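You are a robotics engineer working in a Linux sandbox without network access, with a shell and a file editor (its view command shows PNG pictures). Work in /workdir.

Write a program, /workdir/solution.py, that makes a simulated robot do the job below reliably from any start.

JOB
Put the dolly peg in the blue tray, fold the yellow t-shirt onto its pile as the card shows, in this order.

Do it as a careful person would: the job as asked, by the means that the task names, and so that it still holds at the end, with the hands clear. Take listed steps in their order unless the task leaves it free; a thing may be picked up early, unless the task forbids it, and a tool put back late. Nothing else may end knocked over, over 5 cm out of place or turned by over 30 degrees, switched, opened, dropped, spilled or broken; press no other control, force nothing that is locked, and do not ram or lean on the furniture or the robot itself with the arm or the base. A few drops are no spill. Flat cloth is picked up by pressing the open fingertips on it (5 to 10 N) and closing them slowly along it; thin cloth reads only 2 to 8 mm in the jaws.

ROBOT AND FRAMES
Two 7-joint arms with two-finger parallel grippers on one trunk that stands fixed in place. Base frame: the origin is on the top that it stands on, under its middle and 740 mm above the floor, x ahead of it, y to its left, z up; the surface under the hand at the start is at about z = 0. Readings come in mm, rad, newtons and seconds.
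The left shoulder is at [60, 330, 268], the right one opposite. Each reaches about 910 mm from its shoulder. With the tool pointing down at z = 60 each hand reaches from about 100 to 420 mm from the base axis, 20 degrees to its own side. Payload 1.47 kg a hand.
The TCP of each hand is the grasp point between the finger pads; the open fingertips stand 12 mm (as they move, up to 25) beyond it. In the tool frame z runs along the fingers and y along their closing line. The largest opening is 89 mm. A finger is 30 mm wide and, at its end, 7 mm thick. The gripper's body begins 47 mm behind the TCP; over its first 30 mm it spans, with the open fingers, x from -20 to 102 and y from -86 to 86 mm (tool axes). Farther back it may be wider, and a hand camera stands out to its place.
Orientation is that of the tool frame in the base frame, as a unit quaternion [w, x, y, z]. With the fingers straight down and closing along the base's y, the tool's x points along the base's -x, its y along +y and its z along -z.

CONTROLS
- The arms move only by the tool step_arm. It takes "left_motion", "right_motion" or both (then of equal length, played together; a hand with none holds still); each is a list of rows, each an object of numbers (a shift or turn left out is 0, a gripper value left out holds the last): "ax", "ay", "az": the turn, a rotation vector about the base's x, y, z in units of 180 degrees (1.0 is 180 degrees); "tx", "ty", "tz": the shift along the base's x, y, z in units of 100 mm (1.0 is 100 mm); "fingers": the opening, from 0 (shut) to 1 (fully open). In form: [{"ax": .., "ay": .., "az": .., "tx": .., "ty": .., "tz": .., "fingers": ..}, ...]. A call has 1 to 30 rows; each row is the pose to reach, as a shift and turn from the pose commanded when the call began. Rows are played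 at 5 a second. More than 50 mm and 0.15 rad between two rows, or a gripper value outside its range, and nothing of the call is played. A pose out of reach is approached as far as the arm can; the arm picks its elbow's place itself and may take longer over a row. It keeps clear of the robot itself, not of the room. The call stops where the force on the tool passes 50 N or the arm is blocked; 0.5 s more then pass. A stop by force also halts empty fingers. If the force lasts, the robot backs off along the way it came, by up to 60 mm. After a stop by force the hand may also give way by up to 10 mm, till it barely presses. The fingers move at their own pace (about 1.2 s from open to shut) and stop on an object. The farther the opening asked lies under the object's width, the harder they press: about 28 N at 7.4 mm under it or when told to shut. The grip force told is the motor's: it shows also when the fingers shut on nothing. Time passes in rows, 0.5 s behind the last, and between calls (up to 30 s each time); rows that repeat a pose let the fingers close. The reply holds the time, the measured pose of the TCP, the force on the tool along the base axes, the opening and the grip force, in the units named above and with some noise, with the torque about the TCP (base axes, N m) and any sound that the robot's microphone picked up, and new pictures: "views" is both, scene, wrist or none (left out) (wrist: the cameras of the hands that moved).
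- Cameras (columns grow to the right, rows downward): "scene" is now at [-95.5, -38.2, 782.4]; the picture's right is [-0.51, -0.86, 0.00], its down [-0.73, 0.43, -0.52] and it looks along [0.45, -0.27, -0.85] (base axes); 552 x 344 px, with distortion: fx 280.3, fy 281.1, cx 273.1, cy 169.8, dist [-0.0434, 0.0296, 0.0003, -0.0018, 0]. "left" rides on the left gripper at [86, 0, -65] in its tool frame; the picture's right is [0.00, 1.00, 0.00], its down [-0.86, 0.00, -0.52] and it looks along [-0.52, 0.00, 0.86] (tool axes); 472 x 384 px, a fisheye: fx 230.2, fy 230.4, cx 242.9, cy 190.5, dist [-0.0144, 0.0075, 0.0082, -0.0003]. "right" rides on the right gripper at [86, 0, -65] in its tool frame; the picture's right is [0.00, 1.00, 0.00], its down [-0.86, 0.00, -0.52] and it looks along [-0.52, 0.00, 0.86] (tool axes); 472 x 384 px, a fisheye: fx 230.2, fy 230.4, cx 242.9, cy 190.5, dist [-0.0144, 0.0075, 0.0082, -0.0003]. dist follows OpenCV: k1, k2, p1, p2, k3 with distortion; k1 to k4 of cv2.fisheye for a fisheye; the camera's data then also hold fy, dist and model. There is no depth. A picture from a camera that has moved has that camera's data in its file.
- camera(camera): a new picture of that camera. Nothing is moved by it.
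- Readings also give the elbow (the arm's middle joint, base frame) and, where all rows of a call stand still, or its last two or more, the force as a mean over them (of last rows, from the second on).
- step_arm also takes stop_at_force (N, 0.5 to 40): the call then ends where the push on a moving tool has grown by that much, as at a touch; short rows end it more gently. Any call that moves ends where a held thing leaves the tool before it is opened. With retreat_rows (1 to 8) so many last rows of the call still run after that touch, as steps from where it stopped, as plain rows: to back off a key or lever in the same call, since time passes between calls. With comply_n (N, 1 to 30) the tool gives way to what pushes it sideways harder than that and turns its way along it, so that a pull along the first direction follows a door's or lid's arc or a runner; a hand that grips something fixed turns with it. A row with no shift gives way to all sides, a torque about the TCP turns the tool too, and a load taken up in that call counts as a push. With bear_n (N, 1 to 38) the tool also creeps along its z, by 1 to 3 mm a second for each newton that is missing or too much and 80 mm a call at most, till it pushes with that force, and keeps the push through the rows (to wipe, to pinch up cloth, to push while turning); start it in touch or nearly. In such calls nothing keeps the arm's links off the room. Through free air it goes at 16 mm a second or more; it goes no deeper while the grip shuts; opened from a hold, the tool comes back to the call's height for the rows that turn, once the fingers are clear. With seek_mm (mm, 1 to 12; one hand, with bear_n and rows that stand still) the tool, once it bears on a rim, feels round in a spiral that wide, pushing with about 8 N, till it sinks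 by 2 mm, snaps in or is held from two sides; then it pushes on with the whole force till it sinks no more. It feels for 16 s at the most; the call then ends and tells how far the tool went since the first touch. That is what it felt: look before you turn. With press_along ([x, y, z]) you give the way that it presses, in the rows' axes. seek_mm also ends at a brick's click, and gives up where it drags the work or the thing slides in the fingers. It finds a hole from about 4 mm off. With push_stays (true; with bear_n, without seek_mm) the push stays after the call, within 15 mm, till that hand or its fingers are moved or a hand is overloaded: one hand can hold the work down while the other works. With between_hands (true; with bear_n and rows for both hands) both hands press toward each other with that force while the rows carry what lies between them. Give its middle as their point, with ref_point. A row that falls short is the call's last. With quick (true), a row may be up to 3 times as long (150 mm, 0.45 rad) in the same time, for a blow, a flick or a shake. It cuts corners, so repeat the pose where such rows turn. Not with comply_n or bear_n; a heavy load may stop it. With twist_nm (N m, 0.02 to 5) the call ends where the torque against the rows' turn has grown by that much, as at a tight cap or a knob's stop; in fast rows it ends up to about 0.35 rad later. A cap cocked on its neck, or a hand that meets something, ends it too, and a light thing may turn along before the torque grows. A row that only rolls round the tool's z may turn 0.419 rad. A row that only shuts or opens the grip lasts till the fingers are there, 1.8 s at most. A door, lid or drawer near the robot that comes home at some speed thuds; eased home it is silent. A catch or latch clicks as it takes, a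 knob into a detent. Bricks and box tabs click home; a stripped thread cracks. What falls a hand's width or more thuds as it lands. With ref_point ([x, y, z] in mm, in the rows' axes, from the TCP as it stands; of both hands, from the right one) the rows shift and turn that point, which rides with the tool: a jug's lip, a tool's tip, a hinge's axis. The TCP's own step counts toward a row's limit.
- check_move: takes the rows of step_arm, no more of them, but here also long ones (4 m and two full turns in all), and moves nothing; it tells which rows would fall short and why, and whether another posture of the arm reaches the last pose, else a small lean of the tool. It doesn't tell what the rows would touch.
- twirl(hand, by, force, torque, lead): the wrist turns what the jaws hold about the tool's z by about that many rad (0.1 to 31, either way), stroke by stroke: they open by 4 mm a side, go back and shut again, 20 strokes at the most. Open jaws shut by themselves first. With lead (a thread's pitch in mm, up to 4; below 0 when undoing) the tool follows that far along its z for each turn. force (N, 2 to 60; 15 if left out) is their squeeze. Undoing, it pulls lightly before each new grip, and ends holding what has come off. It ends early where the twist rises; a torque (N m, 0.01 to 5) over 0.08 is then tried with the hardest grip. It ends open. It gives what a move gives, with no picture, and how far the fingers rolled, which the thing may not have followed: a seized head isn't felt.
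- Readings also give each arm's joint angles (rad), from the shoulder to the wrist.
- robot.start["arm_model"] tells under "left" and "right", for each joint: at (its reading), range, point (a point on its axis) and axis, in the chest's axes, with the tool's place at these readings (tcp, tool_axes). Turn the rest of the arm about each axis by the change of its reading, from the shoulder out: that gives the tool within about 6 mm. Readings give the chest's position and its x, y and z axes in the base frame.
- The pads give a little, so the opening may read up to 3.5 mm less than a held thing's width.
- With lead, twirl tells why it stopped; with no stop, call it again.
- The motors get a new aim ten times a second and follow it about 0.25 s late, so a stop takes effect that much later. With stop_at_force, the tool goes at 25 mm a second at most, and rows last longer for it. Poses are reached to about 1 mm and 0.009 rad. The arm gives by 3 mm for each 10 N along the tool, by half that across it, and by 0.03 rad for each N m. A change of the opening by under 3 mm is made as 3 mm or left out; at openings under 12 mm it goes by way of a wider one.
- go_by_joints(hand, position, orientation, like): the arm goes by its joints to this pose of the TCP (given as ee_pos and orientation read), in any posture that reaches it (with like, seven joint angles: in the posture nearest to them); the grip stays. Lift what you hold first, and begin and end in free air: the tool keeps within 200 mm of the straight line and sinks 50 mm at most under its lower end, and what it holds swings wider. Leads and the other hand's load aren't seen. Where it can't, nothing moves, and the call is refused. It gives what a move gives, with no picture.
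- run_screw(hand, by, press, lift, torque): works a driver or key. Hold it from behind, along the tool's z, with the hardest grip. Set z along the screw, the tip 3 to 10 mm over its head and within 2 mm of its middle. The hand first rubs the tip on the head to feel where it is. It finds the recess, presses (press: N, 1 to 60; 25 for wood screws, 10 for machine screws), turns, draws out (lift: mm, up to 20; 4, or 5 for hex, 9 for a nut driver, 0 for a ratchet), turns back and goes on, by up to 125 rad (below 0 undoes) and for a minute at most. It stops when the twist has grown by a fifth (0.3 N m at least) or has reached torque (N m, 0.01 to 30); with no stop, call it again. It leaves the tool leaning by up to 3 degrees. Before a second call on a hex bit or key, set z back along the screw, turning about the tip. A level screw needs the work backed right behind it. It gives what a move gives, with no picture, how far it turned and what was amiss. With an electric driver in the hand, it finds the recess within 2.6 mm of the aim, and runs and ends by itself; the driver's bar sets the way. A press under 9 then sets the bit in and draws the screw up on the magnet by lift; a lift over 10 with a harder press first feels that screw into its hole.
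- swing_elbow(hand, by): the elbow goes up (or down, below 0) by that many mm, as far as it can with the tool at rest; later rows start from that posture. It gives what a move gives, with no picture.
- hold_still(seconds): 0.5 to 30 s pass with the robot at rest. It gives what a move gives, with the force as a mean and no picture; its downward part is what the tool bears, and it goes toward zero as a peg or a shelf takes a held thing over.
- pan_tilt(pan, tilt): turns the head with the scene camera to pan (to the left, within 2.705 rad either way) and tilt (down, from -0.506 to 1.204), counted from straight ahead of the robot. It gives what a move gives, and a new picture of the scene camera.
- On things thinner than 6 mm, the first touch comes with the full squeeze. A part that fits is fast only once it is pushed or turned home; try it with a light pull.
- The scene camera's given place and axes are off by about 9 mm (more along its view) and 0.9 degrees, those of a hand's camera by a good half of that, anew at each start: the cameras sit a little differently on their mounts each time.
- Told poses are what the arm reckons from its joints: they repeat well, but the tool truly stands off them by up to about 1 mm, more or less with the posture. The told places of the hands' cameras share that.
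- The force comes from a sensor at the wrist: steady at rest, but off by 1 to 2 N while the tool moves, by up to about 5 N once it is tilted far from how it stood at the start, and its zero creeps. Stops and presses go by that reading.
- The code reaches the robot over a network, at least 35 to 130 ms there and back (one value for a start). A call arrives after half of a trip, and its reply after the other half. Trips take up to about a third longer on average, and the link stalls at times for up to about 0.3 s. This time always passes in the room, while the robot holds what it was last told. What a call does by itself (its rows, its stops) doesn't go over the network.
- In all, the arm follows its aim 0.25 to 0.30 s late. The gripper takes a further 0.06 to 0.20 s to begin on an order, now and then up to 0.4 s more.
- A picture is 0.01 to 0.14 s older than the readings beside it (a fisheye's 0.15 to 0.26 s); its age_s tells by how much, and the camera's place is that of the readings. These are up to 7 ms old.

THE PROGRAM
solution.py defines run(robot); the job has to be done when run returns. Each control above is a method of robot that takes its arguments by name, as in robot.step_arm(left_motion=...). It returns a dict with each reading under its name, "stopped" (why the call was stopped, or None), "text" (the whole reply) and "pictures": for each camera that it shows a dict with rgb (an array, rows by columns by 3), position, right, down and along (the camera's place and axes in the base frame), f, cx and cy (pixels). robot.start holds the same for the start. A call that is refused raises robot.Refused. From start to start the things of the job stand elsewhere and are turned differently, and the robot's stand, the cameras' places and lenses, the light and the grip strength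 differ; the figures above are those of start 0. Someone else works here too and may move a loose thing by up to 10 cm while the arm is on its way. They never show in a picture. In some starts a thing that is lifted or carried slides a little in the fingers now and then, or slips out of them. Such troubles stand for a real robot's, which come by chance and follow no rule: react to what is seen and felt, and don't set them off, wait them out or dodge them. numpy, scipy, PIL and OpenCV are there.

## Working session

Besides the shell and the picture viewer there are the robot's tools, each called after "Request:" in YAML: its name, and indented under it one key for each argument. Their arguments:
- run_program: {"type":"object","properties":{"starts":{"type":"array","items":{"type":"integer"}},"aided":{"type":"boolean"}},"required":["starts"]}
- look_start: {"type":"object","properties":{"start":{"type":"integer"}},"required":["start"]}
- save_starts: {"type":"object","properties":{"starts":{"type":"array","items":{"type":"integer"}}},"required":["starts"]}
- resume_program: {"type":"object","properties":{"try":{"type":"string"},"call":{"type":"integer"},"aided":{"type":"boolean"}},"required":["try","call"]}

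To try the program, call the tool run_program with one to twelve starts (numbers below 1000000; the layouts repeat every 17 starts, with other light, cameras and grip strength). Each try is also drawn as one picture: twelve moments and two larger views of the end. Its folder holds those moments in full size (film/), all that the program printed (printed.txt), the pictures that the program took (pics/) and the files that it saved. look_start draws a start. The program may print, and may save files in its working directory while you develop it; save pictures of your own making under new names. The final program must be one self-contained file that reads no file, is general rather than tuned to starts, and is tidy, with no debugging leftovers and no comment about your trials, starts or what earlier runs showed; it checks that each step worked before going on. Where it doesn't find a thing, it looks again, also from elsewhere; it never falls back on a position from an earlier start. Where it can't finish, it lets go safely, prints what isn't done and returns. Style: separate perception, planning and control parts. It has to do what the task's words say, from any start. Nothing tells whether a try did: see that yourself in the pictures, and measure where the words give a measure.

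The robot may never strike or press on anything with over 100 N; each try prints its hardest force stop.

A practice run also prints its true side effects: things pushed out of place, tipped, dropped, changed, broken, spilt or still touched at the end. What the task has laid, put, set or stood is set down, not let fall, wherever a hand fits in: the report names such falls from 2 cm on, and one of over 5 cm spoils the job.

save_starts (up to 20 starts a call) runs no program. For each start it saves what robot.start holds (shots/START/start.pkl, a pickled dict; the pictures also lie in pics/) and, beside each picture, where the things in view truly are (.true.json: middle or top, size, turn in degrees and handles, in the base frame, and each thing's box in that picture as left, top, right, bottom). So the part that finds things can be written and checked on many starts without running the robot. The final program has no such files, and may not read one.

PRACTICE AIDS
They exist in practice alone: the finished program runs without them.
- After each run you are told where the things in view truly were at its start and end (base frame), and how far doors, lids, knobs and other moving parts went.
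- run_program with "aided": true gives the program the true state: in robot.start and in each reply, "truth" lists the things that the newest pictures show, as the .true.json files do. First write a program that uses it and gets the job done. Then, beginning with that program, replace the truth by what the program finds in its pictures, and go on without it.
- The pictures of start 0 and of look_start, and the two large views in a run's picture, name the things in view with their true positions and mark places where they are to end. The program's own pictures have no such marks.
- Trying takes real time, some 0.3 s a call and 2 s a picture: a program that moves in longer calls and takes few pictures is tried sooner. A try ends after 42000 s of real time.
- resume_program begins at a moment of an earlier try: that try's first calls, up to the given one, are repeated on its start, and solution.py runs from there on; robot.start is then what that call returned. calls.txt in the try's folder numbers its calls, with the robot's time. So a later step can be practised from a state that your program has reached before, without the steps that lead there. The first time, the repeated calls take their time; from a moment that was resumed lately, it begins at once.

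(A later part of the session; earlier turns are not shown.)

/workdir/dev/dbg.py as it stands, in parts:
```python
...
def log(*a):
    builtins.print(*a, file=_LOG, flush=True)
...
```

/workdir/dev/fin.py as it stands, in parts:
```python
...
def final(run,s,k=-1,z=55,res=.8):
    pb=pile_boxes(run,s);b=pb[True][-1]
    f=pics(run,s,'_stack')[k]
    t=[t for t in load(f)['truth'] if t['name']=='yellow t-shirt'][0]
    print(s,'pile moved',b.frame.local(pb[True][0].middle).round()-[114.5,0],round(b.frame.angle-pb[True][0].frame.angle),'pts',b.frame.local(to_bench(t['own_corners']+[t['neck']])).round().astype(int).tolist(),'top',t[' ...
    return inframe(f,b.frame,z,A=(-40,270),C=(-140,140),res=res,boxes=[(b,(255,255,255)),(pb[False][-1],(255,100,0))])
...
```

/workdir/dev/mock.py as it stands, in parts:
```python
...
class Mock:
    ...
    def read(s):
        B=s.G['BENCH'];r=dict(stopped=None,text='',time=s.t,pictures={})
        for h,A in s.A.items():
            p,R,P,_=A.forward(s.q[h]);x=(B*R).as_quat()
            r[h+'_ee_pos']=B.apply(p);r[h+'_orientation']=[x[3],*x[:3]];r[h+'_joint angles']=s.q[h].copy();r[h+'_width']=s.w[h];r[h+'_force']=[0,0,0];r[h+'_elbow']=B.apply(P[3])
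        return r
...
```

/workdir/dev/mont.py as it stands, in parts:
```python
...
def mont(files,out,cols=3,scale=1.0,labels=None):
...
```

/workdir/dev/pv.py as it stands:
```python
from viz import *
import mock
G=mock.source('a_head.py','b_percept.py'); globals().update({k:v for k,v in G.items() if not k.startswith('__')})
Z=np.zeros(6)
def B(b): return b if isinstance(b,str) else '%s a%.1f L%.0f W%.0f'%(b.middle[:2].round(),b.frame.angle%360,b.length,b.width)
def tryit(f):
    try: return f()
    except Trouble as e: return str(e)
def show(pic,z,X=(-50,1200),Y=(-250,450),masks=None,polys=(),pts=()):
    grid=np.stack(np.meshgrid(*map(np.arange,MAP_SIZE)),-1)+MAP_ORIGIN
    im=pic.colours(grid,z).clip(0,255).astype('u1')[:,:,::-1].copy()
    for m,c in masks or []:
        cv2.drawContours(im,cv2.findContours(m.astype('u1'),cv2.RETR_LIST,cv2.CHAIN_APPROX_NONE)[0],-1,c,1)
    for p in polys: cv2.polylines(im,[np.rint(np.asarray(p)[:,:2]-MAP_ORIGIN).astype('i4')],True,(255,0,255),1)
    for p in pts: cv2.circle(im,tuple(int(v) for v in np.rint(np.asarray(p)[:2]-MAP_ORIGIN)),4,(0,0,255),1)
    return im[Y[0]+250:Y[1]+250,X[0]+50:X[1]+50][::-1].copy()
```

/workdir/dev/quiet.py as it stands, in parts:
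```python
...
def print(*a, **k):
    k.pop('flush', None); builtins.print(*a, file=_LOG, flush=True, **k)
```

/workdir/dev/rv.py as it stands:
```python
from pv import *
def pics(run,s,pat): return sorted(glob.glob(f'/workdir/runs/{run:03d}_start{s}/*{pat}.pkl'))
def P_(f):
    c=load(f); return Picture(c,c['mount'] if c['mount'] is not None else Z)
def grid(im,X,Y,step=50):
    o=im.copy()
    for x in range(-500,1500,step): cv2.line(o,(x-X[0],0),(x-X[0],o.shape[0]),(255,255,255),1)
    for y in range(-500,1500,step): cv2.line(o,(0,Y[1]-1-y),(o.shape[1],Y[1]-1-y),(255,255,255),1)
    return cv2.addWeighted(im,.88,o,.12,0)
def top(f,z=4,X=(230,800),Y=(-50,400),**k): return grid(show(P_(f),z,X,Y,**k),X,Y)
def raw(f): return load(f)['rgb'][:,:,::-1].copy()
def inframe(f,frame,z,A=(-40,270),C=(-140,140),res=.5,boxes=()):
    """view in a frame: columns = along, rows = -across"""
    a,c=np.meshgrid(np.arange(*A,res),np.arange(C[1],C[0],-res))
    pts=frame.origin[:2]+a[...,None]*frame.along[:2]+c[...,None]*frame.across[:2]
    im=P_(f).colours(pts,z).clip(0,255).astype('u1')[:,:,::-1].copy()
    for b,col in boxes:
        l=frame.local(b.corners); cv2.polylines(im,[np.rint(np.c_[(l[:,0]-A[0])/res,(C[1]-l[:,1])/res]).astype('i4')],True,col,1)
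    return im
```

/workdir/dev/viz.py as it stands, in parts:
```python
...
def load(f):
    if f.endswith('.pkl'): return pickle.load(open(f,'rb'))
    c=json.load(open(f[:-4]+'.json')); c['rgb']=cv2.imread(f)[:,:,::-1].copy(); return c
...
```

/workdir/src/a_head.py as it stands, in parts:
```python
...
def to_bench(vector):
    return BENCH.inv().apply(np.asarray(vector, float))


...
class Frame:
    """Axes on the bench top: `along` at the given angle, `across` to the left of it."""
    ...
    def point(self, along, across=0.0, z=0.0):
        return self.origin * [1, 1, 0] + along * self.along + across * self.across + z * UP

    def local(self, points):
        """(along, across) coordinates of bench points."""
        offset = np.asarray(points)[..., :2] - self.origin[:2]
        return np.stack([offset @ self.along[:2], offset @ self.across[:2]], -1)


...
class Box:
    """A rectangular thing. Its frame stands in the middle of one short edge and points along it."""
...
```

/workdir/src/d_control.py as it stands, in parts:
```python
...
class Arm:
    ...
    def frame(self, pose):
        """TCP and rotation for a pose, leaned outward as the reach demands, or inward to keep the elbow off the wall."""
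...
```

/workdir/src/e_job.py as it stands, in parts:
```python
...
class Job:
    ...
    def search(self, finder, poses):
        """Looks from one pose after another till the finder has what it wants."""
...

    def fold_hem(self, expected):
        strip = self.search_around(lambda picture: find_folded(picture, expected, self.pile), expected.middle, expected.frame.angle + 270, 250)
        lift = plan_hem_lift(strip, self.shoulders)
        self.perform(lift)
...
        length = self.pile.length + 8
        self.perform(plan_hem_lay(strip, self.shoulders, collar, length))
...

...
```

View /workdir/dev/m1.png

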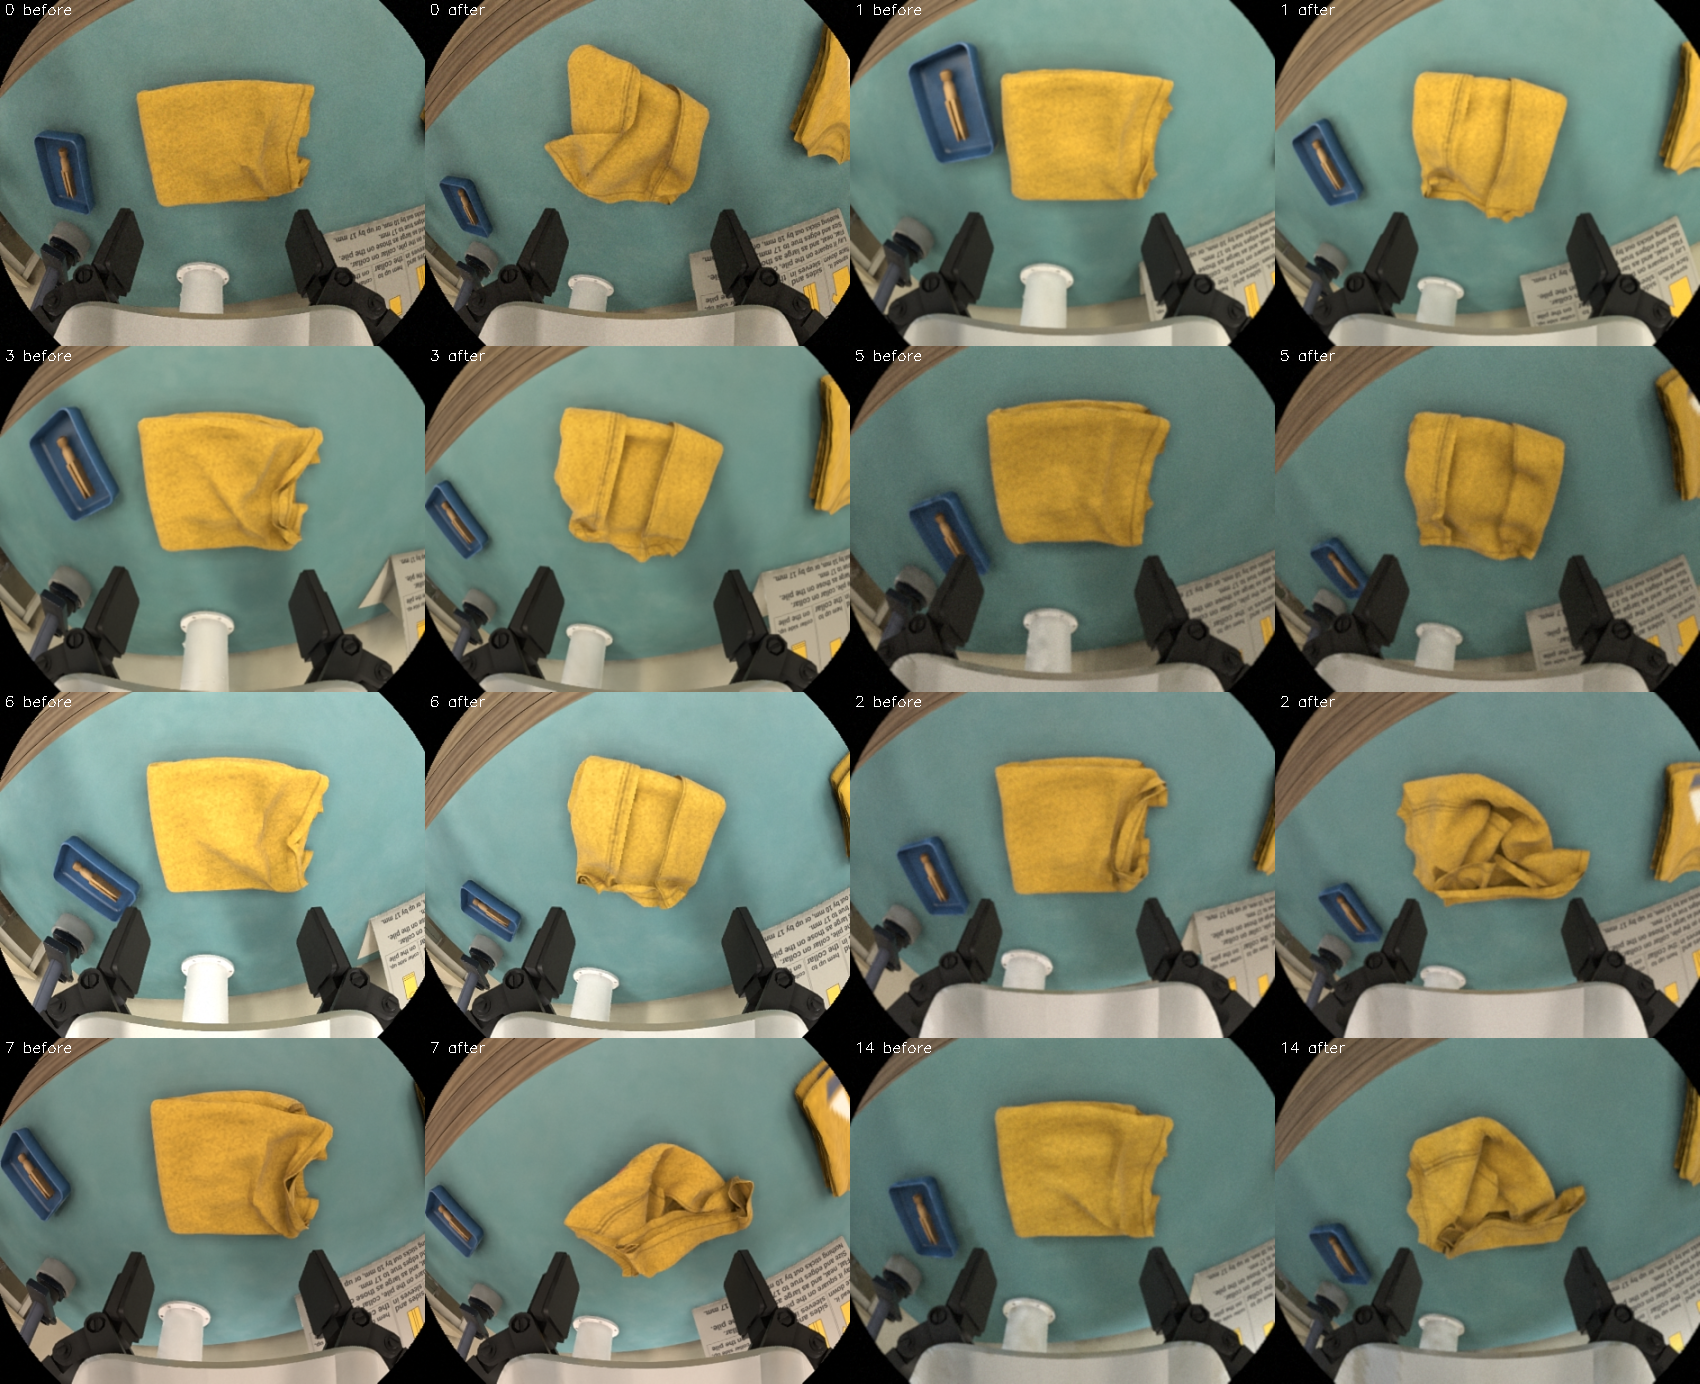

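```bash
cd /workdir/dev; cat > strip.py <<'E'
from rv import *
import re
run=int(sys.argv[1]);ims=[];lab=[]
def logged(L,st):
    m=re.search(r'Box\(F\((\d+),(-?\d+) a([-\d.]+)\) mid \[.*?\] L(\d+) W(\d+)',L[L.index('== '+st):].split('find_folded ->')[1]);return Box(Frame(np.array([float(m[1]),float(m[2]),0]),float(m[3])),float(m[4]),float(m[5]))
def pts(f,fr):
    t=[t for t in load(f)['truth'] if t['name']=='yellow t-shirt'][0]
    return str(fr.local(to_bench(t['own_corners']+[t['neck']])).round().astype(int).tolist()).replace(' ','')+' top%.0f'%t['top_z']
for s in map(int,sys.argv[2:]):
    L=open(f'/workdir/runs/{run:03d}_start{s}/log.txt').read()
    b=logged(L,'fold_hem');f=pics(run,s,'_fold_hem')[0];g=pics(run,s,'_flip')[0];p=logged(L,'flip')
    o=b.frame.local(p.frame.origin)[0];fr=Frame(b.frame.point(o),b.frame.angle)
    print(s,'strip L%.0f W%.0f'%(b.length,b.width),pts(f,b.frame),'| packet L%.0f W%.0f da%.0f'%(p.length,p.width,p.frame.angle-b.frame.angle),pts(g,fr))
    ims.append(np.hstack([inframe(f,b.frame,6,A=(-25,460),C=(-115,115),res=.85),inframe(g,fr,16,A=(-20,260),C=(-115,115),res=.85)]));lab.append(str(s))
mont(ims,'m1.png',2,1,lab)
E
python3 strip.py 14 0 1 2 3 4 5 6 7 13 14
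```

```text
0 strip L445 W171 [[3,-20],[7,9],[331,-61],[334,67],[428,4]] top27 | packet L233 W182 da4 [[235,-43],[224,1],[93,-94],[98,37],[190,-28]] top36
1 strip L442 W177 [[10,-16],[0,33],[334,-51],[346,64],[431,-1]] top23 | packet L217 W185 da-0 [[205,-24],[215,34],[109,-64],[123,53],[208,-15]] top38
2 strip L436 W185 [[6,-13],[-4,42],[317,-44],[337,63],[422,-6]] top29 | packet L224 W203 da2 [[206,-21],[220,42],[107,-48],[110,59],[198,-4]] top47
3 strip L437 W180 [[6,-16],[-8,32],[320,-48],[332,62],[423,4]] top30 | packet L221 W194 da0 [[217,-32],[220,42],[102,-58],[105,55],[198,-1]] top42
4 strip L439 W172 [[4,-12],[-5,27],[323,-63],[337,71],[427,7]] top28 | packet L227 W190 da-3 [[222,-45],[227,30],[97,-67],[105,70],[197,9]] top34
5 strip L438 W180 [[5,-26],[-7,45],[325,-49],[334,61],[425,4]] top24 | packet L222 W201 da-0 [[209,-36],[221,44],[108,-46],[111,65],[204,10]] top39
6 strip L436 W178 [[10,-21],[-7,28],[320,-48],[330,62],[421,1]] top31 | packet L224 W191 da-1 [[224,-44],[221,30],[100,-58],[104,54],[195,-6]] top38
7 strip L439 W181 [[6,-31],[-3,28],[322,-39],[330,65],[425,4]] top41 | packet L229 W202 da-2 [[228,-44],[223,30],[100,-29],[96,73],[194,17]] top44
13 strip L441 W181 [[3,-16],[-1,24],[330,-53],[329,56],[428,1]] top28 | packet L234 W202 da1 [[221,-34],[231,11],[108,-40],[87,70],[188,20]] top31
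14 strip L436 W180 [[13,-21],[-5,29],[321,-39],[334,67],[424,6]] top35 | packet L229 W197 da-0 [[226,-39],[218,41],[104,-46],[106,63],[198,4]] top37
```

```bash
cd /workdir; wc -l src/*.py dev/*.py; cat src/c_plan.py
```

```text
   118 src/a_head.py
   290 src/b_percept.py
   199 src/c_plan.py
   182 src/d_control.py
   184 src/e_job.py
    84 dev/base.py
    20 dev/cam.py
    68 dev/dbg.py
    40 dev/e1.py
    28 dev/e2.py
    39 dev/e3.py
   102 dev/e4.py
    78 dev/e5.py
    37 dev/e6.py
    10 dev/e7.py
    11 dev/e8.py
     8 dev/ed.py
    19 dev/fin.py
     4 dev/ids.py
    35 dev/kin.py
    34 dev/mj.py
    79 dev/mock.py
    14 dev/mont.py
     5 dev/mv.py
    10 dev/pics.py
    54 dev/prim.py
    16 dev/pv.py
     4 dev/quiet.py
    19 dev/rv.py
    19 dev/sm.py
    15 dev/strip.py
     8 dev/t.py
    79 dev/t2.py
    55 dev/tb.py
    33 dev/viz.py
  2000 total


# ================================================================ planning

LEVEL = np.zeros(3)
ROLL_MARGIN = 17       # the wrist can't roll its camera to within this angle of the arm's base


class P:
    ll, rl, parts, force = 15, 0, (0.7, 0.4, 0), 8
    aa, ag, ab, als, ars, ah = 20, 50, 1, 20, 0, 10
    ca, cg, cb, ch, ct, cs, ci = 13, 38, 0, 50, 22, 18, 17
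    bl, br, reach = 4, 23, 725
    mode, fg, fi, fh, fs, fz, fd, fb, fp, fe = 'end', 40, 30, 238, 24, 24, 275, 0, 0, 0
    gg, gb, gt, gc, ge, gs, gp, go = 34, 6, 30, 55, 22, 24, 0, 12


@dataclass(frozen=True)
class Pose:
    """A hand's pose. The hand's camera sits on the side opposite to `yaw`; the jaws close across it."""
    tip: np.ndarray             # the fingertips' lowest point
    yaw: float
    lean: np.ndarray = None     # where the fingers point off the vertical, as a vector in degrees
    gap: float = None           # opening of the jaws; None keeps it

    def __post_init__(self):
        object.__setattr__(self, 'tip', np.array(self.tip, float))
        object.__setattr__(self, 'lean', LEVEL if self.lean is None else self.lean)

    def moved(self, shift, **changes):
        return replace(self, tip=self.tip + shift, **changes)


@dataclass
class Stroke:
    """One handling of the cloth. For each hand: where it pinches, the legs of its way, and how it lets go."""
    grips: dict
    legs: list
    release: dict
    thickness: dict = None      # the least opening that shows all layers to be held
    inward: np.ndarray = None   # which way a pinch is shifted to take more cloth


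def view_of(place, yaw, height):
    """A pose from which the hand's camera sees a place in the clear part of its picture."""
    return Pose(place * [1, 1, 0] + (55 - 0.35 * height) * heading(yaw) + height * UP, yaw)


def far_view_of(place, shoulder, aside=0.0):
    """A pose from which the hand's camera looks straight down on a far place."""
    outward = bearing(place - shoulder)
    return Pose(Frame(place, outward).point(-45, aside, 270), outward + 180, 28 * heading(outward))


def plan_workspace(tray):
    """Where the shirt is folded: the middle of its hem, clear of the tray and within reach of both hands."""
    frame = Frame(np.array([300.0, 176.0, 0.0]), -15)
    return Frame(frame.point(0) + [max(0.0, frame.local(tray.corners)[:, 0].max() + 24), 0, 0], frame.angle)


def edge_grip(edge, outward, gather, yaw, lean=None):
    """One finger just outside the cloth's edge, the other `gather` mm inside it."""
    gap = gather + 6
    return Pose(edge * [1, 1, 0] + outward * (6 - gap / 2) + UP, yaw, lean, gap)


def sweep_off(pose, forward, gap=16, length=45):
    """Opens a little and slides on, so that the pinched edge drops flat behind the fingers."""
    steps = ((1, 0), (2, 0), (4, 0), (0.35 * length, 0), (0.7 * length, 0), (length, 2), (length + 3, 25), (0.5 * length, 80))
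    return [pose.moved(forward * ahead + UP * up, gap=gap) for ahead, up in steps]


def plan_turn_over(shirt, goal, half):
    """Lifts the shirt by one fold line and lays it face down on `goal`, which also brings that side in."""
    frame = shirt.frame
    span = shirt.shoulder - 24 - P.aa
    grips = {'left': Pose(frame.point(P.aa, half + P.als, 3), frame.angle + 270, P.ab * frame.along, gap=P.ag),
             'right': Pose(frame.point(shirt.shoulder - 18, half + P.ars, 4), frame.angle + 360, 8 * frame.along, gap=30)}

    def both(left, angle, extra=0.0, tilt=0.0):
        right = left + span * heading(angle) - extra * heading(angle + 90)
        return Pose(left, angle + 270), Pose(right, angle + 360, tilt * heading(angle + 90))

    start, end = grips['left'].tip, goal.point(P.aa, 22 - half)
    peeled = start - 110 * frame.across - 35 * frame.along + 196 * UP
    hanging = end + 380 * goal.across + 335 * UP
    swung = (peeled + hanging) / 2 * [1, 1, 0] + 30 * goal.across + 340 * UP
    turn = [both(peeled, frame.angle + 10), both(swung, (frame.angle + 10 + goal.angle) / 2), both(hanging, goal.angle - 2)]
    lay = [both(end + ahead * goal.across + height * UP, goal.angle, extra, tilt)
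           for ahead, height, extra, tilt in ((280, 205, 0, 0), (110, 75, 8, 0), (30, 28, 14, 4), (0, P.ah, 16, 5))]
    legs = [dict(zip(HANDS, map(list, zip(*leg)))) for leg in (turn, lay)]
    left, right = lay[-1]
    release = {'left': sweep_off(left, 0 * UP, 30), 'right': sweep_off(right, -goal.across, 30, 15)}
    return Stroke(grips, legs, release, {'left': 2.9, 'right': 2.5}, frame.along)


def plan_side(shirt, width):
    """Folds the far side over, by its hem corner and its sleeve tip, to leave a strip of this width."""
    frame = shirt.frame
    grips, arcs = {}, {}
    for hand, edge, gather, slack, height, tilt in (('left', shirt.hem_corner + 15 * frame.along, 16, P.bl, 16, 20),
                                                    ('right', shirt.sleeve_tip - 5 * frame.along, 20, P.br, 22, 12)):
        grips[hand] = edge_grip(edge, frame.across, gather, frame.angle + 180)
        held = replace(grips[hand], gap=None)
        radius = frame.local(edge)[1] - width - slack
        arcs[hand] = [held.moved(-frame.across * radius * (1 - math.cos(part * math.pi))
                                 + UP * (0.75 * radius * math.sin(part * math.pi) + height * part),
                                 lean=tilt * part * frame.across)
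                      for part in (0.3, 0.5, 0.7, 0.86, 1.0)]
    release = {hand: sweep_off(arc[-1], -frame.across) for hand, arc in arcs.items()}
    return Stroke(grips, [arcs], release, dict.fromkeys(HANDS, 1.2), -frame.across)


def corner_pose(frame, half, shoulders, hand, ahead, height, forward=0.0):
    """A hand that holds an edge `half` off its middle, leaning clear of the other hand, with its camera on the outside."""
    if hand == 'left':
        tip = frame.point(ahead, half, height)
        return Pose(tip, min(frame.angle + 270, bearing(tip - shoulders[hand]) + 360 - ROLL_MARGIN), forward * frame.along - P.ll * frame.across)
    tip = frame.point(ahead, -half, height)
    return Pose(tip, max(frame.angle + 85, bearing(tip - shoulders[hand]) + ROLL_MARGIN), forward * frame.along)


def hem_pose(strip, *place):
    return corner_pose(strip.frame, strip.width / 2 - P.ci, *place)


def plan_hem_lift(strip, shoulders):
    """Raises the hem by its corners and draws the strip back till its collar end is within reach of both hands."""
    grips = {hand: replace(hem_pose(strip, shoulders, hand, P.ca, 1, P.cb), gap=P.cg) for hand in HANDS}
    collar = strip.frame.point(strip.length, strip.width / 2)
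    back = max(0.0, np.linalg.norm((collar - shoulders['left'])[:2]) - P.reach)
    leg = {hand: [hem_pose(strip, shoulders, hand, ahead, height) for ahead, height in ((35 - back / 2, 90), (102 - back, 150))]
           for hand in HANDS}
    return Stroke(grips, [leg], {}, dict.fromkeys(HANDS, 3.5), strip.frame.along)


def plan_hem_lay(strip, shoulders, collar, length):
    """Lays the raised hem toward the collar end, now at `collar`, to leave a packet of this length."""
    fold = collar - length
    reach = strip.length - length - 20
    way = ((-0.15, 0.78 * reach), (0.2, 0.75 * reach), (0.55, 0.55 * reach), (0.85, P.ch + 20), (1, P.ch))
    leg = {hand: [hem_pose(strip, shoulders, hand, fold + part * reach, height, -P.ct * max(part, 0) * (hand == 'right'))
                  for part, height in way] for hand in HANDS}
    return Stroke({}, [leg], {hand: sweep_off(path[-1], strip.frame.along, P.cs, 36) for hand, path in leg.items()})


def plan_landing(packet):
    """Where the packet is laid collar side up."""
    return replace(packet, frame=Frame(np.array([555.0, 168.0, 0.0]) - packet.length / 2 * heading(P.fh), P.fh))


def plan_flip(packet, goal, shoulders):
    """Lifts the packet by the corners of its open end, turns it as it hangs and lays it down on its other face."""
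    end = Frame(packet.frame.point(packet.length), packet.frame.angle)
    last = Frame(goal.frame.point(goal.length), goal.frame.angle - 180)
    hanging = packet.length + 10

    def pose(hand, frame, ahead, height, forward):
        if P.mode == 'end':
            return corner_pose(frame, packet.width / 2 - P.fi, shoulders, hand, ahead, height, forward)
        side = 1 if hand == 'left' else -1
        return Pose(frame.point(ahead, side * (packet.width / 2 - P.fg / 2 - 2), height), frame.angle + 180, forward * frame.along - side * 12 * frame.across)

    def both(way):
        return {hand: [pose(hand, *point) for point in way] for hand in HANDS}

    inside = P.fg / 2 - 3 + P.fe if P.mode == 'end' else P.fi
    grips = {hand: replace(path[0], gap=P.fg + 6) for hand, path in both([(end, -inside, 3, -P.fb)]).items()}
    midway = Frame((end.point(-110) + last.point(P.fd)) / 2, (end.angle + last.angle) / 2)
    lift = both([(end, -50, 110, 0), (end, -90, 195, 0), (end, -110, hanging, 0), (midway, 0, hanging + 5, 0), (last, P.fd + 10, hanging, 0)])
    lay = both([(last, ahead, height, P.fp * part) for ahead, height, part in
                ((P.fd - 25, hanging - 45, 0.2), (175, 120, 0.5), (95, 60, 0.8), (50, P.fz + 8, 1), (25, P.fz, 1))])
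    release = {hand: sweep_off(path[-1], -last.along, P.fs, 36 if P.mode == 'end' else 12) for hand, path in lay.items()}
    return Stroke(grips, [lift, lay], release, dict.fromkeys(HANDS, 2.9), -end.along)


def plan_drag(packet, pile):
    """Takes the packet by the middle of one edge and draws it, nearly flat, along the bench and up onto the pile.

    It follows the hand like a trailer, about a point a little behind its middle, so the way is planned for that point.
    """
    first, last = (nearest_turn(box.frame.angle + 90, 0) for box in (packet, pile))
    half, behind = packet.width / 2, 85
    grip = edge_grip(packet.middle + half * heading(first), heading(first), P.gg, first + 270, -P.gb * heading(first)).moved(3 * UP)
    ends = [packet.middle - behind * heading(first), pile.middle - behind * heading(last)]
    span = np.linalg.norm(ends[1] - ends[0])
    axle = CubicHermiteSpline([0, 1], ends, [span * heading(first), 1.25 * span * heading(last)])
    way = []
    for part in np.linspace(0, 1, 15)[1:]:
        angle = bearing(axle(part, 1))
        way.append(Pose(axle(part) + (behind + half - P.go) * heading(angle), angle + 270, P.gp * heading(angle)))
    covered = np.cumsum([0] + [np.linalg.norm(after.tip - before.tip) for before, after in zip(way, way[1:])])
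    fronts = [pose.tip + np.outer([-1, 0, 1], 105 * heading(pose.yaw)) for pose in way]
    meets = covered[np.argmax([pile.distance(front).min() < 25 for front in fronts])]
    heights = np.interp(covered, [meets - 80, meets, min(meets + 110, covered[-1] - 70), covered[-1]], [P.gt, pile.top + P.gc, pile.top + P.gc, pile.top + P.ge])
    way = [pose.moved(height * UP) for pose, height in zip(way, heights)]
    cuts = np.searchsorted(covered, [meets - 80, meets + 10, meets + 100])
    legs = [{'right': list(leg)} for leg in np.split(np.array(way), cuts) if len(leg)]
    return Stroke({'right': grip}, legs, {'right': sweep_off(way[-1], heading(last), P.gs, 32)}, {'right': 2.9}, -heading(first))
```

```bash
cd /workdir; cat src/e_job.py; cat src/d_control.py
```

```text
# ================================================================ the job

PARKED = Pose((200, 480, 250), 180)
BENCH_MIDDLE = np.array([475.0, 95.0, 0.0])
OVERVIEWS = [view_of(BENCH_MIDDLE + [aside, 12, 0], 270, height) for aside, height in ((0, 320), (200, 280), (-200, 280))]


class Job:
    def __init__(self, robot):
        self.rig = Rig(robot)
        self.shoulders = {hand: arm.shoulder for hand, arm in self.rig.arms.items()}
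        self.mount = np.zeros(6)

    def picture(self):
        return Picture(self.rig.photograph(), self.mount)

    def look(self, pose):
        self.rig.travel('right', pose)
        if self.rig.width('right') < FULL_GAP - 5:
            self.rig.set_gaps({'right': FULL_GAP})
        return self.picture()

    def search(self, finder, poses):
        """Looks from one pose after another till the finder has what it wants."""
        for pose in poses:
            try:
                return finder(self.look(pose))
            except NotSeen as failure:
                last = failure
        raise last

    def search_around(self, finder, place, yaw, height):
        return self.search(finder, [view_of(place, yaw, height), view_of(place, yaw - 20, height + 70),
                                    view_of(place, 180, height + 70)])

    def calibrate(self):
        self.rig.travel('left', PARKED)
        middle = self.search(lambda picture: centre_of(spread_outline(TopView(picture, CLOTH_TOP))), OVERVIEWS)
        pictures = [self.look(view_of(middle + [aside, out, 0], yaw, height))
                    for aside, out, yaw, height in ((0, 0, 270, 330), (0, 20, 190, 220), (0, 60, 110, 300), (200, 20, 270, 280))]
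        self.mount = fit_mount(pictures)

    # ---------------------------------------------------------------- the peg

    def pick_peg(self, peg):
        rig = self.rig
        for _ in range(4):
            grip = Pose(peg.middle + UP * (peg.top - 13), nearest_turn(peg.frame.angle, 240, 180))
            before, peg = peg, find_peg(self.look(grip.moved(120 * UP)), peg.top - 8)
            if np.linalg.norm(peg.middle - before.middle) < 12:
                break
        grip = Pose(peg.middle + UP * (peg.top - 13), nearest_turn(peg.frame.angle, grip.yaw, 180), gap=49)
        rig.move({'right': [grip.moved(70 * UP), grip.moved(40 * UP), grip.moved(15 * UP), grip]}, step=20)
        rig.set_gaps({'right': 0})
        rig.move({'right': [grip.moved(42 * UP, gap=None)]})
        return self.holds_peg()

    def holds_peg(self):
        return 9 < self.rig.width('right') < 22

    def place_peg(self, tray):
        rig = self.rig
        for _ in range(3):
            yaw = nearest_turn(tray.frame.angle, 265, 180)
            low = Pose(tray.middle + 50 * UP, yaw)
            rig.move({'right': [low, low.moved(20 * heading(yaw) + 60 * UP)]})
            if not self.holds_peg():
                return
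            before, tray = tray, find_tray(self.picture())
            if np.linalg.norm(tray.middle - before.middle) < 15:
                break
        place = Pose(tray.middle + 9 * UP, nearest_turn(tray.frame.angle, yaw, 180))
        rig.move({'right': [place.moved(45 * UP), place.moved(26 * UP)]}, step=20)
        if not self.holds_peg():
            return
        rig.lower('right', 26)
        rig.set_gaps({'right': 40})
        rig.move({'right': [place.moved(80 * UP)]})

    def peg_is_stowed(self):
        picture = self.look(view_of(self.tray.middle, 270, 170))
        self.tray = find_tray(picture)
        return self.tray.distance(find_peg(picture, 12).corners).max() < 3

    def stow_peg(self):
        for _ in range(5):
            self.tray = self.search(find_tray, OVERVIEWS)
            with suppress(NotSeen, Stopped):
                peg = self.search(find_peg, OVERVIEWS)
                if self.tray.distance(peg.middle) < 40 and self.peg_is_stowed():
                    return
                if self.pick_peg(peg):
                    self.place_peg(self.tray)
                    if self.peg_is_stowed():
                        return
            self.rig.withdraw('right')
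        raise Trouble('the peg is not in the tray')

    # ---------------------------------------------------------------- the shirt

    def find_pile(self, near=None):
        rough = self.search(lambda picture: find_printed(picture, 35, near)[0], OVERVIEWS[1:] + OVERVIEWS[:1]).middle
        pictures = [self.look(far_view_of(rough, self.shoulders['right'], aside)) for aside in (130, 0)]
        top = height_of(pictures, [find_printed(picture, 35, rough)[1] for picture in pictures], 35)
        return replace(find_printed(pictures[-1], top - 3, rough)[0], top=top + 5)

    def take(self, stroke):
        rig = self.rig
        for hand in ('right', 'left'):
            if hand in stroke.grips:
                rig.travel(hand, stroke.grips[hand].moved(110 * UP))
        grips, weak = dict(stroke.grips), list(stroke.grips)
        for attempt in range(3):
            if attempt:
                rig.move({hand: [grip.moved(4 * UP, gap=None)] for hand, grip in grips.items()})
                rig.set_gaps({hand: grips[hand].gap for hand in weak})
                grips.update({hand: grips[hand].moved(4 * stroke.inward, gap=grips[hand].gap + 10) for hand in weak})
            rig.pinch({hand: grips[hand] for hand in weak})
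            with suppress(Stopped):
                rig.move({hand: [grip.moved(24 * UP, gap=None)] for hand, grip in grips.items()})
            weak = [hand for hand in grips if rig.width(hand) < stroke.thickness[hand]]
            if not weak:
                break

    def perform(self, stroke):
        rig = self.rig
        if stroke.grips:
            self.take(stroke)
        for leg in stroke.legs:
            rig.move(leg)
        if stroke.release:
            rig.move(stroke.release)
            if 'left' in stroke.release:
                rig.travel('left', PARKED)

    def turn_over(self):
        half = self.pile.width / 2 + 2
        shirt = self.search(lambda picture: find_shirt(picture, half), OVERVIEWS)
        goal = plan_workspace(self.tray)
        self.perform(plan_turn_over(shirt, goal, half))
        return Box(goal, shirt.length, 2 * half, 6)

    def fold_side(self, strip):
        middle = strip.frame.point(strip.length / 2, 75)
        shirt = self.search_around(lambda picture: find_half_folded(picture, strip, self.pile), middle, strip.frame.angle + 270, 290)
        self.perform(plan_side(shirt, strip.width))
        return replace(strip, frame=Frame(shirt.frame.point(0, strip.width / 2 + 6), shirt.frame.angle))

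    def fold_hem(self, expected):
        strip = self.search_around(lambda picture: find_folded(picture, expected, self.pile), expected.middle, expected.frame.angle + 270, 250)
        lift = plan_hem_lift(strip, self.shoulders)
        self.perform(lift)
        collar = min(strip.length, strip.frame.local(lift.legs[-1]['left'][-1].tip)[0] + strip.length - 100)
        length = self.pile.length + 8
        self.perform(plan_hem_lay(strip, self.shoulders, collar, length))
        return Box(Frame(strip.frame.point(collar - length), strip.frame.angle), length, strip.width + 12, 14)

    def flip(self, expected):
        packet = self.search_around(lambda picture: find_folded(picture, expected, self.pile), expected.middle, expected.frame.angle + 270, 170)
        goal = plan_landing(packet)
        self.perform(plan_flip(packet, goal, self.shoulders))
        return goal

    def stack(self, expected):
        self.pile = self.find_pile(self.pile.middle)
        packet = self.search_around(lambda picture: find_folded(picture, expected, self.pile), expected.middle, 250, 170)
        self.perform(plan_drag(packet, self.pile))
        picture = self.look(far_view_of(self.pile.middle, self.shoulders['right']))
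        return find_printed(picture, self.pile.top + 15, self.pile.middle)

    def run(self):
        self.calibrate()
        self.stow_peg()
        self.pile = self.find_pile()
        self.stack(self.flip(self.fold_hem(self.fold_side(self.turn_over()))))


def run(robot):
    try:
        Job(robot).run()
    except Trouble as trouble:
        print('Not done:', trouble)


# ================================================================ control

FINGER_REACH = 24      # the nearly shut fingertips stand this far beyond the TCP
FULL_GAP = 89
CALL_ROWS = 13
WRIST_REACH = 640      # farthest that the wrist is sent from the shoulder
WRIST_ROOM = 350       # nearest that a raised wrist is sent to it


class Arm:
    """Kinematics of one arm, in the bench frame."""

    def __init__(self, start, hand):
        model, chest = start['arm_model'][hand], np.array(start['chest position'])
        self.rest = np.array(model['at'])
        self.limits = np.array(model['range'])
        self.points = to_bench(np.array(model['point']) + chest)
        self.axes = to_bench(model['axis'])
        self.tcp = to_bench(np.array(model['tcp']) + chest)
        self.tool = BENCH.inv() * Rotation.from_matrix(np.array(model['tool_axes']).T)
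        self.shoulder = np.append(self.points[0, :2], chest[2])

    def forward(self, joints):
        """TCP, tool rotation and the joints' points and axes at these joint angles."""
        turns = Rotation.from_rotvec(self.axes * (joints - self.rest)[:, None]).as_matrix()
        turn, shift, points, axes = np.eye(3), np.zeros(3), [], []
        for point, axis, own in zip(self.points, self.axes, turns):
            points.append(turn @ point + shift)
            axes.append(turn @ axis)
            shift = shift + turn @ (point - own @ point)
            turn = turn @ own
        return turn @ self.tcp + shift, Rotation.from_matrix(turn) * self.tool, np.array(points), np.array(axes)

    def posture(self, tcp, rotation):
        """Joint angles for a tool frame, with the elbow up."""
        joints = np.array([0.0, 0.2, 0.0, 2.0, 0.0, 0.9, 0.0])
        here = bearing(self.forward(joints)[0] - self.shoulder)
        joints[0] = math.radians(nearest_turn(bearing(tcp - self.shoulder) - here, 0))
        left_over = (self.forward(joints)[1].inv() * rotation).as_rotvec()[2]
        joints[6] = np.clip(left_over, *self.limits[6])
        free = np.arange(7) != 2
        for _ in range(25):
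            place, turn, points, axes = self.forward(joints)
            error = np.r_[(tcp - place) / 300, (rotation * turn.inv()).as_rotvec()]
            jacobian = np.vstack([np.cross(axes, place - points).T / 300, axes.T])[:, free]
            change = np.linalg.solve(jacobian.T @ jacobian + 1e-3 * np.eye(6), jacobian.T @ error)
            joints[free] += change / max(1.0, np.abs(change).max() / 0.4)
            if np.abs(change).max() < 1e-3:
                break
        joints[6] = nearest_turn(joints[6], 0, 2 * math.pi)
        return np.clip(joints, *self.limits.T)

    def frame(self, pose):
        """TCP and rotation for a pose, leaned outward as the reach demands, or inward to keep the elbow off the wall."""
        upright = Rotation.from_euler('yz', [180, pose.yaw], degrees=True)
        wanted = Rotation.from_rotvec(np.radians(np.cross(pose.lean, UP))) * upright
        outward = np.cross(heading(bearing(pose.tip - self.shoulder)), UP)
        extra = 0
        for _ in range(70):
            rotation = Rotation.from_rotvec(math.radians(extra) * outward) * wanted
            x, y, z = rotation.as_matrix().T
            tcp = pose.tip - FINGER_REACH * z + UP * (15 * abs(x[2]) + 7 * abs(y[2]))
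            wrist = tcp - 247 * z - self.shoulder
            radial = wrist - z * (wrist @ z)
            if np.linalg.norm(wrist - 76 * radial / np.linalg.norm(radial)) > WRIST_REACH:
                extra += 1
            elif np.linalg.norm(wrist[:2]) < min(WRIST_ROOM, WRIST_ROOM - 60 + 0.6 * pose.tip[2]):
                extra -= 1
            else:
                break
        return tcp, rotation


class Rig:
    """Moves the hands and takes pictures."""

    def __init__(self, robot):
        self.robot = robot
        self.reading = robot.start
        self.arms = {hand: Arm(robot.start, hand) for hand in HANDS}
        self.poses = {}

    def width(self, hand):
        return self.reading[hand + '_width']

    def tip(self, hand):
        tcp, rotation = tool_frame(self.reading, hand)
        return tcp + rotation.apply([0, 0, FINGER_REACH])

    def _call(self, control, **arguments):
        try:
            self.reading = control(**arguments)
        except self.robot.Refused as refusal:
            raise Trouble(f'a move was refused ({refusal})')
        if self.reading['stopped']:
            raise Stopped(f'a move was stopped ({self.reading["stopped"]})')

    def _rows(self, hand, track):
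        here, turned = tool_frame(self.reading, hand)
        rows = []
        for tcp, rotation, gap in track:
            shift = BENCH.apply(tcp - here) / 100
            turn = BENCH.apply((rotation * turned.inv()).as_rotvec()) / math.pi
            rows.append(dict(zip(('tx', 'ty', 'tz', 'ax', 'ay', 'az'), map(float, (*shift, *turn)))))
            if gap is not None:
                rows[-1]['fingers'] = float(gap) / FULL_GAP
        return rows

    def _play(self, tracks, **options):
        """Plays, for each hand, a list of (tcp, rotation, gap)."""
        motions = {hand + '_motion': self._rows(hand, track) for hand, track in tracks.items()}
        self._call(self.robot.step_arm, **motions, **options)

    def _follow(self, tracks):
        """Plays long tracks in several calls, and goes on from where a call ends early."""
        done, count, early = 0, len(next(iter(tracks.values()))), 0
        size = math.ceil(count / math.ceil(count / CALL_ROWS))
        while done < count:
            part = {hand: track[done:done + size] for hand, track in tracks.items()}
            self._play(part)
            misses = np.max([[np.linalg.norm(row[0] - tool_frame(self.reading, hand)[0]) for row in track]
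                             for hand, track in part.items()], axis=0)
            if misses[-1] < 10:
                done += len(misses)
            elif early < 3:
                done, early = done + int(np.argmin(misses)) + (misses.min() < 4), early + 1
            else:
                raise Trouble('a hand could not follow its way')

    def move(self, paths, step=40.0):
        """Takes the hands together through their lists of poses, `step` mm to a row at most."""
        frames = {hand: [tool_frame(self.reading, hand)] + [self.arms[hand].frame(pose) for pose in path]
                  for hand, path in paths.items()}
        tracks = {hand: [] for hand in paths}
        for leg in range(len(next(iter(paths.values())))):
            changes = {hand: (frame[leg + 1][0] - frame[leg][0], (frame[leg + 1][1] * frame[leg][1].inv()).as_rotvec())
                       for hand, frame in frames.items()}
            rows = max(math.ceil(max(np.linalg.norm(shift) / step, np.linalg.norm(turn) / 0.13, 1))
                       for shift, turn in changes.values())
            for hand, (shift, turn) in changes.items():
                tcp, rotation = frames[hand][leg]
                tracks[hand] += [(tcp + shift * part, Rotation.from_rotvec(turn * part) * rotation, paths[hand][leg].gap)
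                                 for part in np.arange(1, rows + 1) / rows]
        self._follow(tracks)
        self.poses.update({hand: path[-1] for hand, path in paths.items()})

    def lower(self, hand, by):
        """Lets a hand down slowly, till it touches."""
        tcp, rotation = tool_frame(self.reading, hand)
        with suppress(Stopped):
            self._play({hand: [(tcp - depth * UP, rotation, None) for depth in np.linspace(0, by, 7)[1:]]}, stop_at_force=3)

    def travel(self, hand, pose):
        """Takes an empty hand through free air to a pose, in a posture with the elbow up."""
        tcp, rotation = self.arms[hand].frame(pose)
        x, y, z, w = (BENCH * rotation).as_quat().tolist()
        self._call(self.robot.go_by_joints, hand=hand, position=BENCH.apply(tcp).tolist(), orientation=[w, x, y, z],
                   like=self.arms[hand].posture(tcp, rotation).tolist())
        self.poses[hand] = pose

    def withdraw(self, hand):
        """Raises a hand straight up, clear of all things on the bench."""
        tcp, rotation = tool_frame(self.reading, hand)
        if tcp[2] < 130:
            self._follow({hand: [(tcp + rise * UP, rotation, None) for rise in (20, 50, 90)]})

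    def photograph(self, hand='right'):
        self._call(self.robot.hold_still, seconds=0.5)
        return self.robot.camera(camera=hand)['pictures'][hand]

    def set_gaps(self, gaps):
        self._play({hand: [(*tool_frame(self.reading, hand), gap)] for hand, gap in gaps.items()})

    def pinch(self, poses, force=8.0):
        """Presses the open fingertips on the cloth and shuts them along it, step by step."""
        self.move({hand: [pose.moved(35 * UP), pose.moved(3 * UP)] for hand, pose in poses.items()}, step=45)
        for parts in ([1] * 4, *[[part] for part in P.parts]):
            tracks = {hand: [(*tool_frame(self.reading, hand), max(13, part * pose.gap) if part else 0) for part in parts]
                      for hand, pose in poses.items()}
            self._play(tracks, bear_n=P.force, press_along=[0, 0, -1])
```

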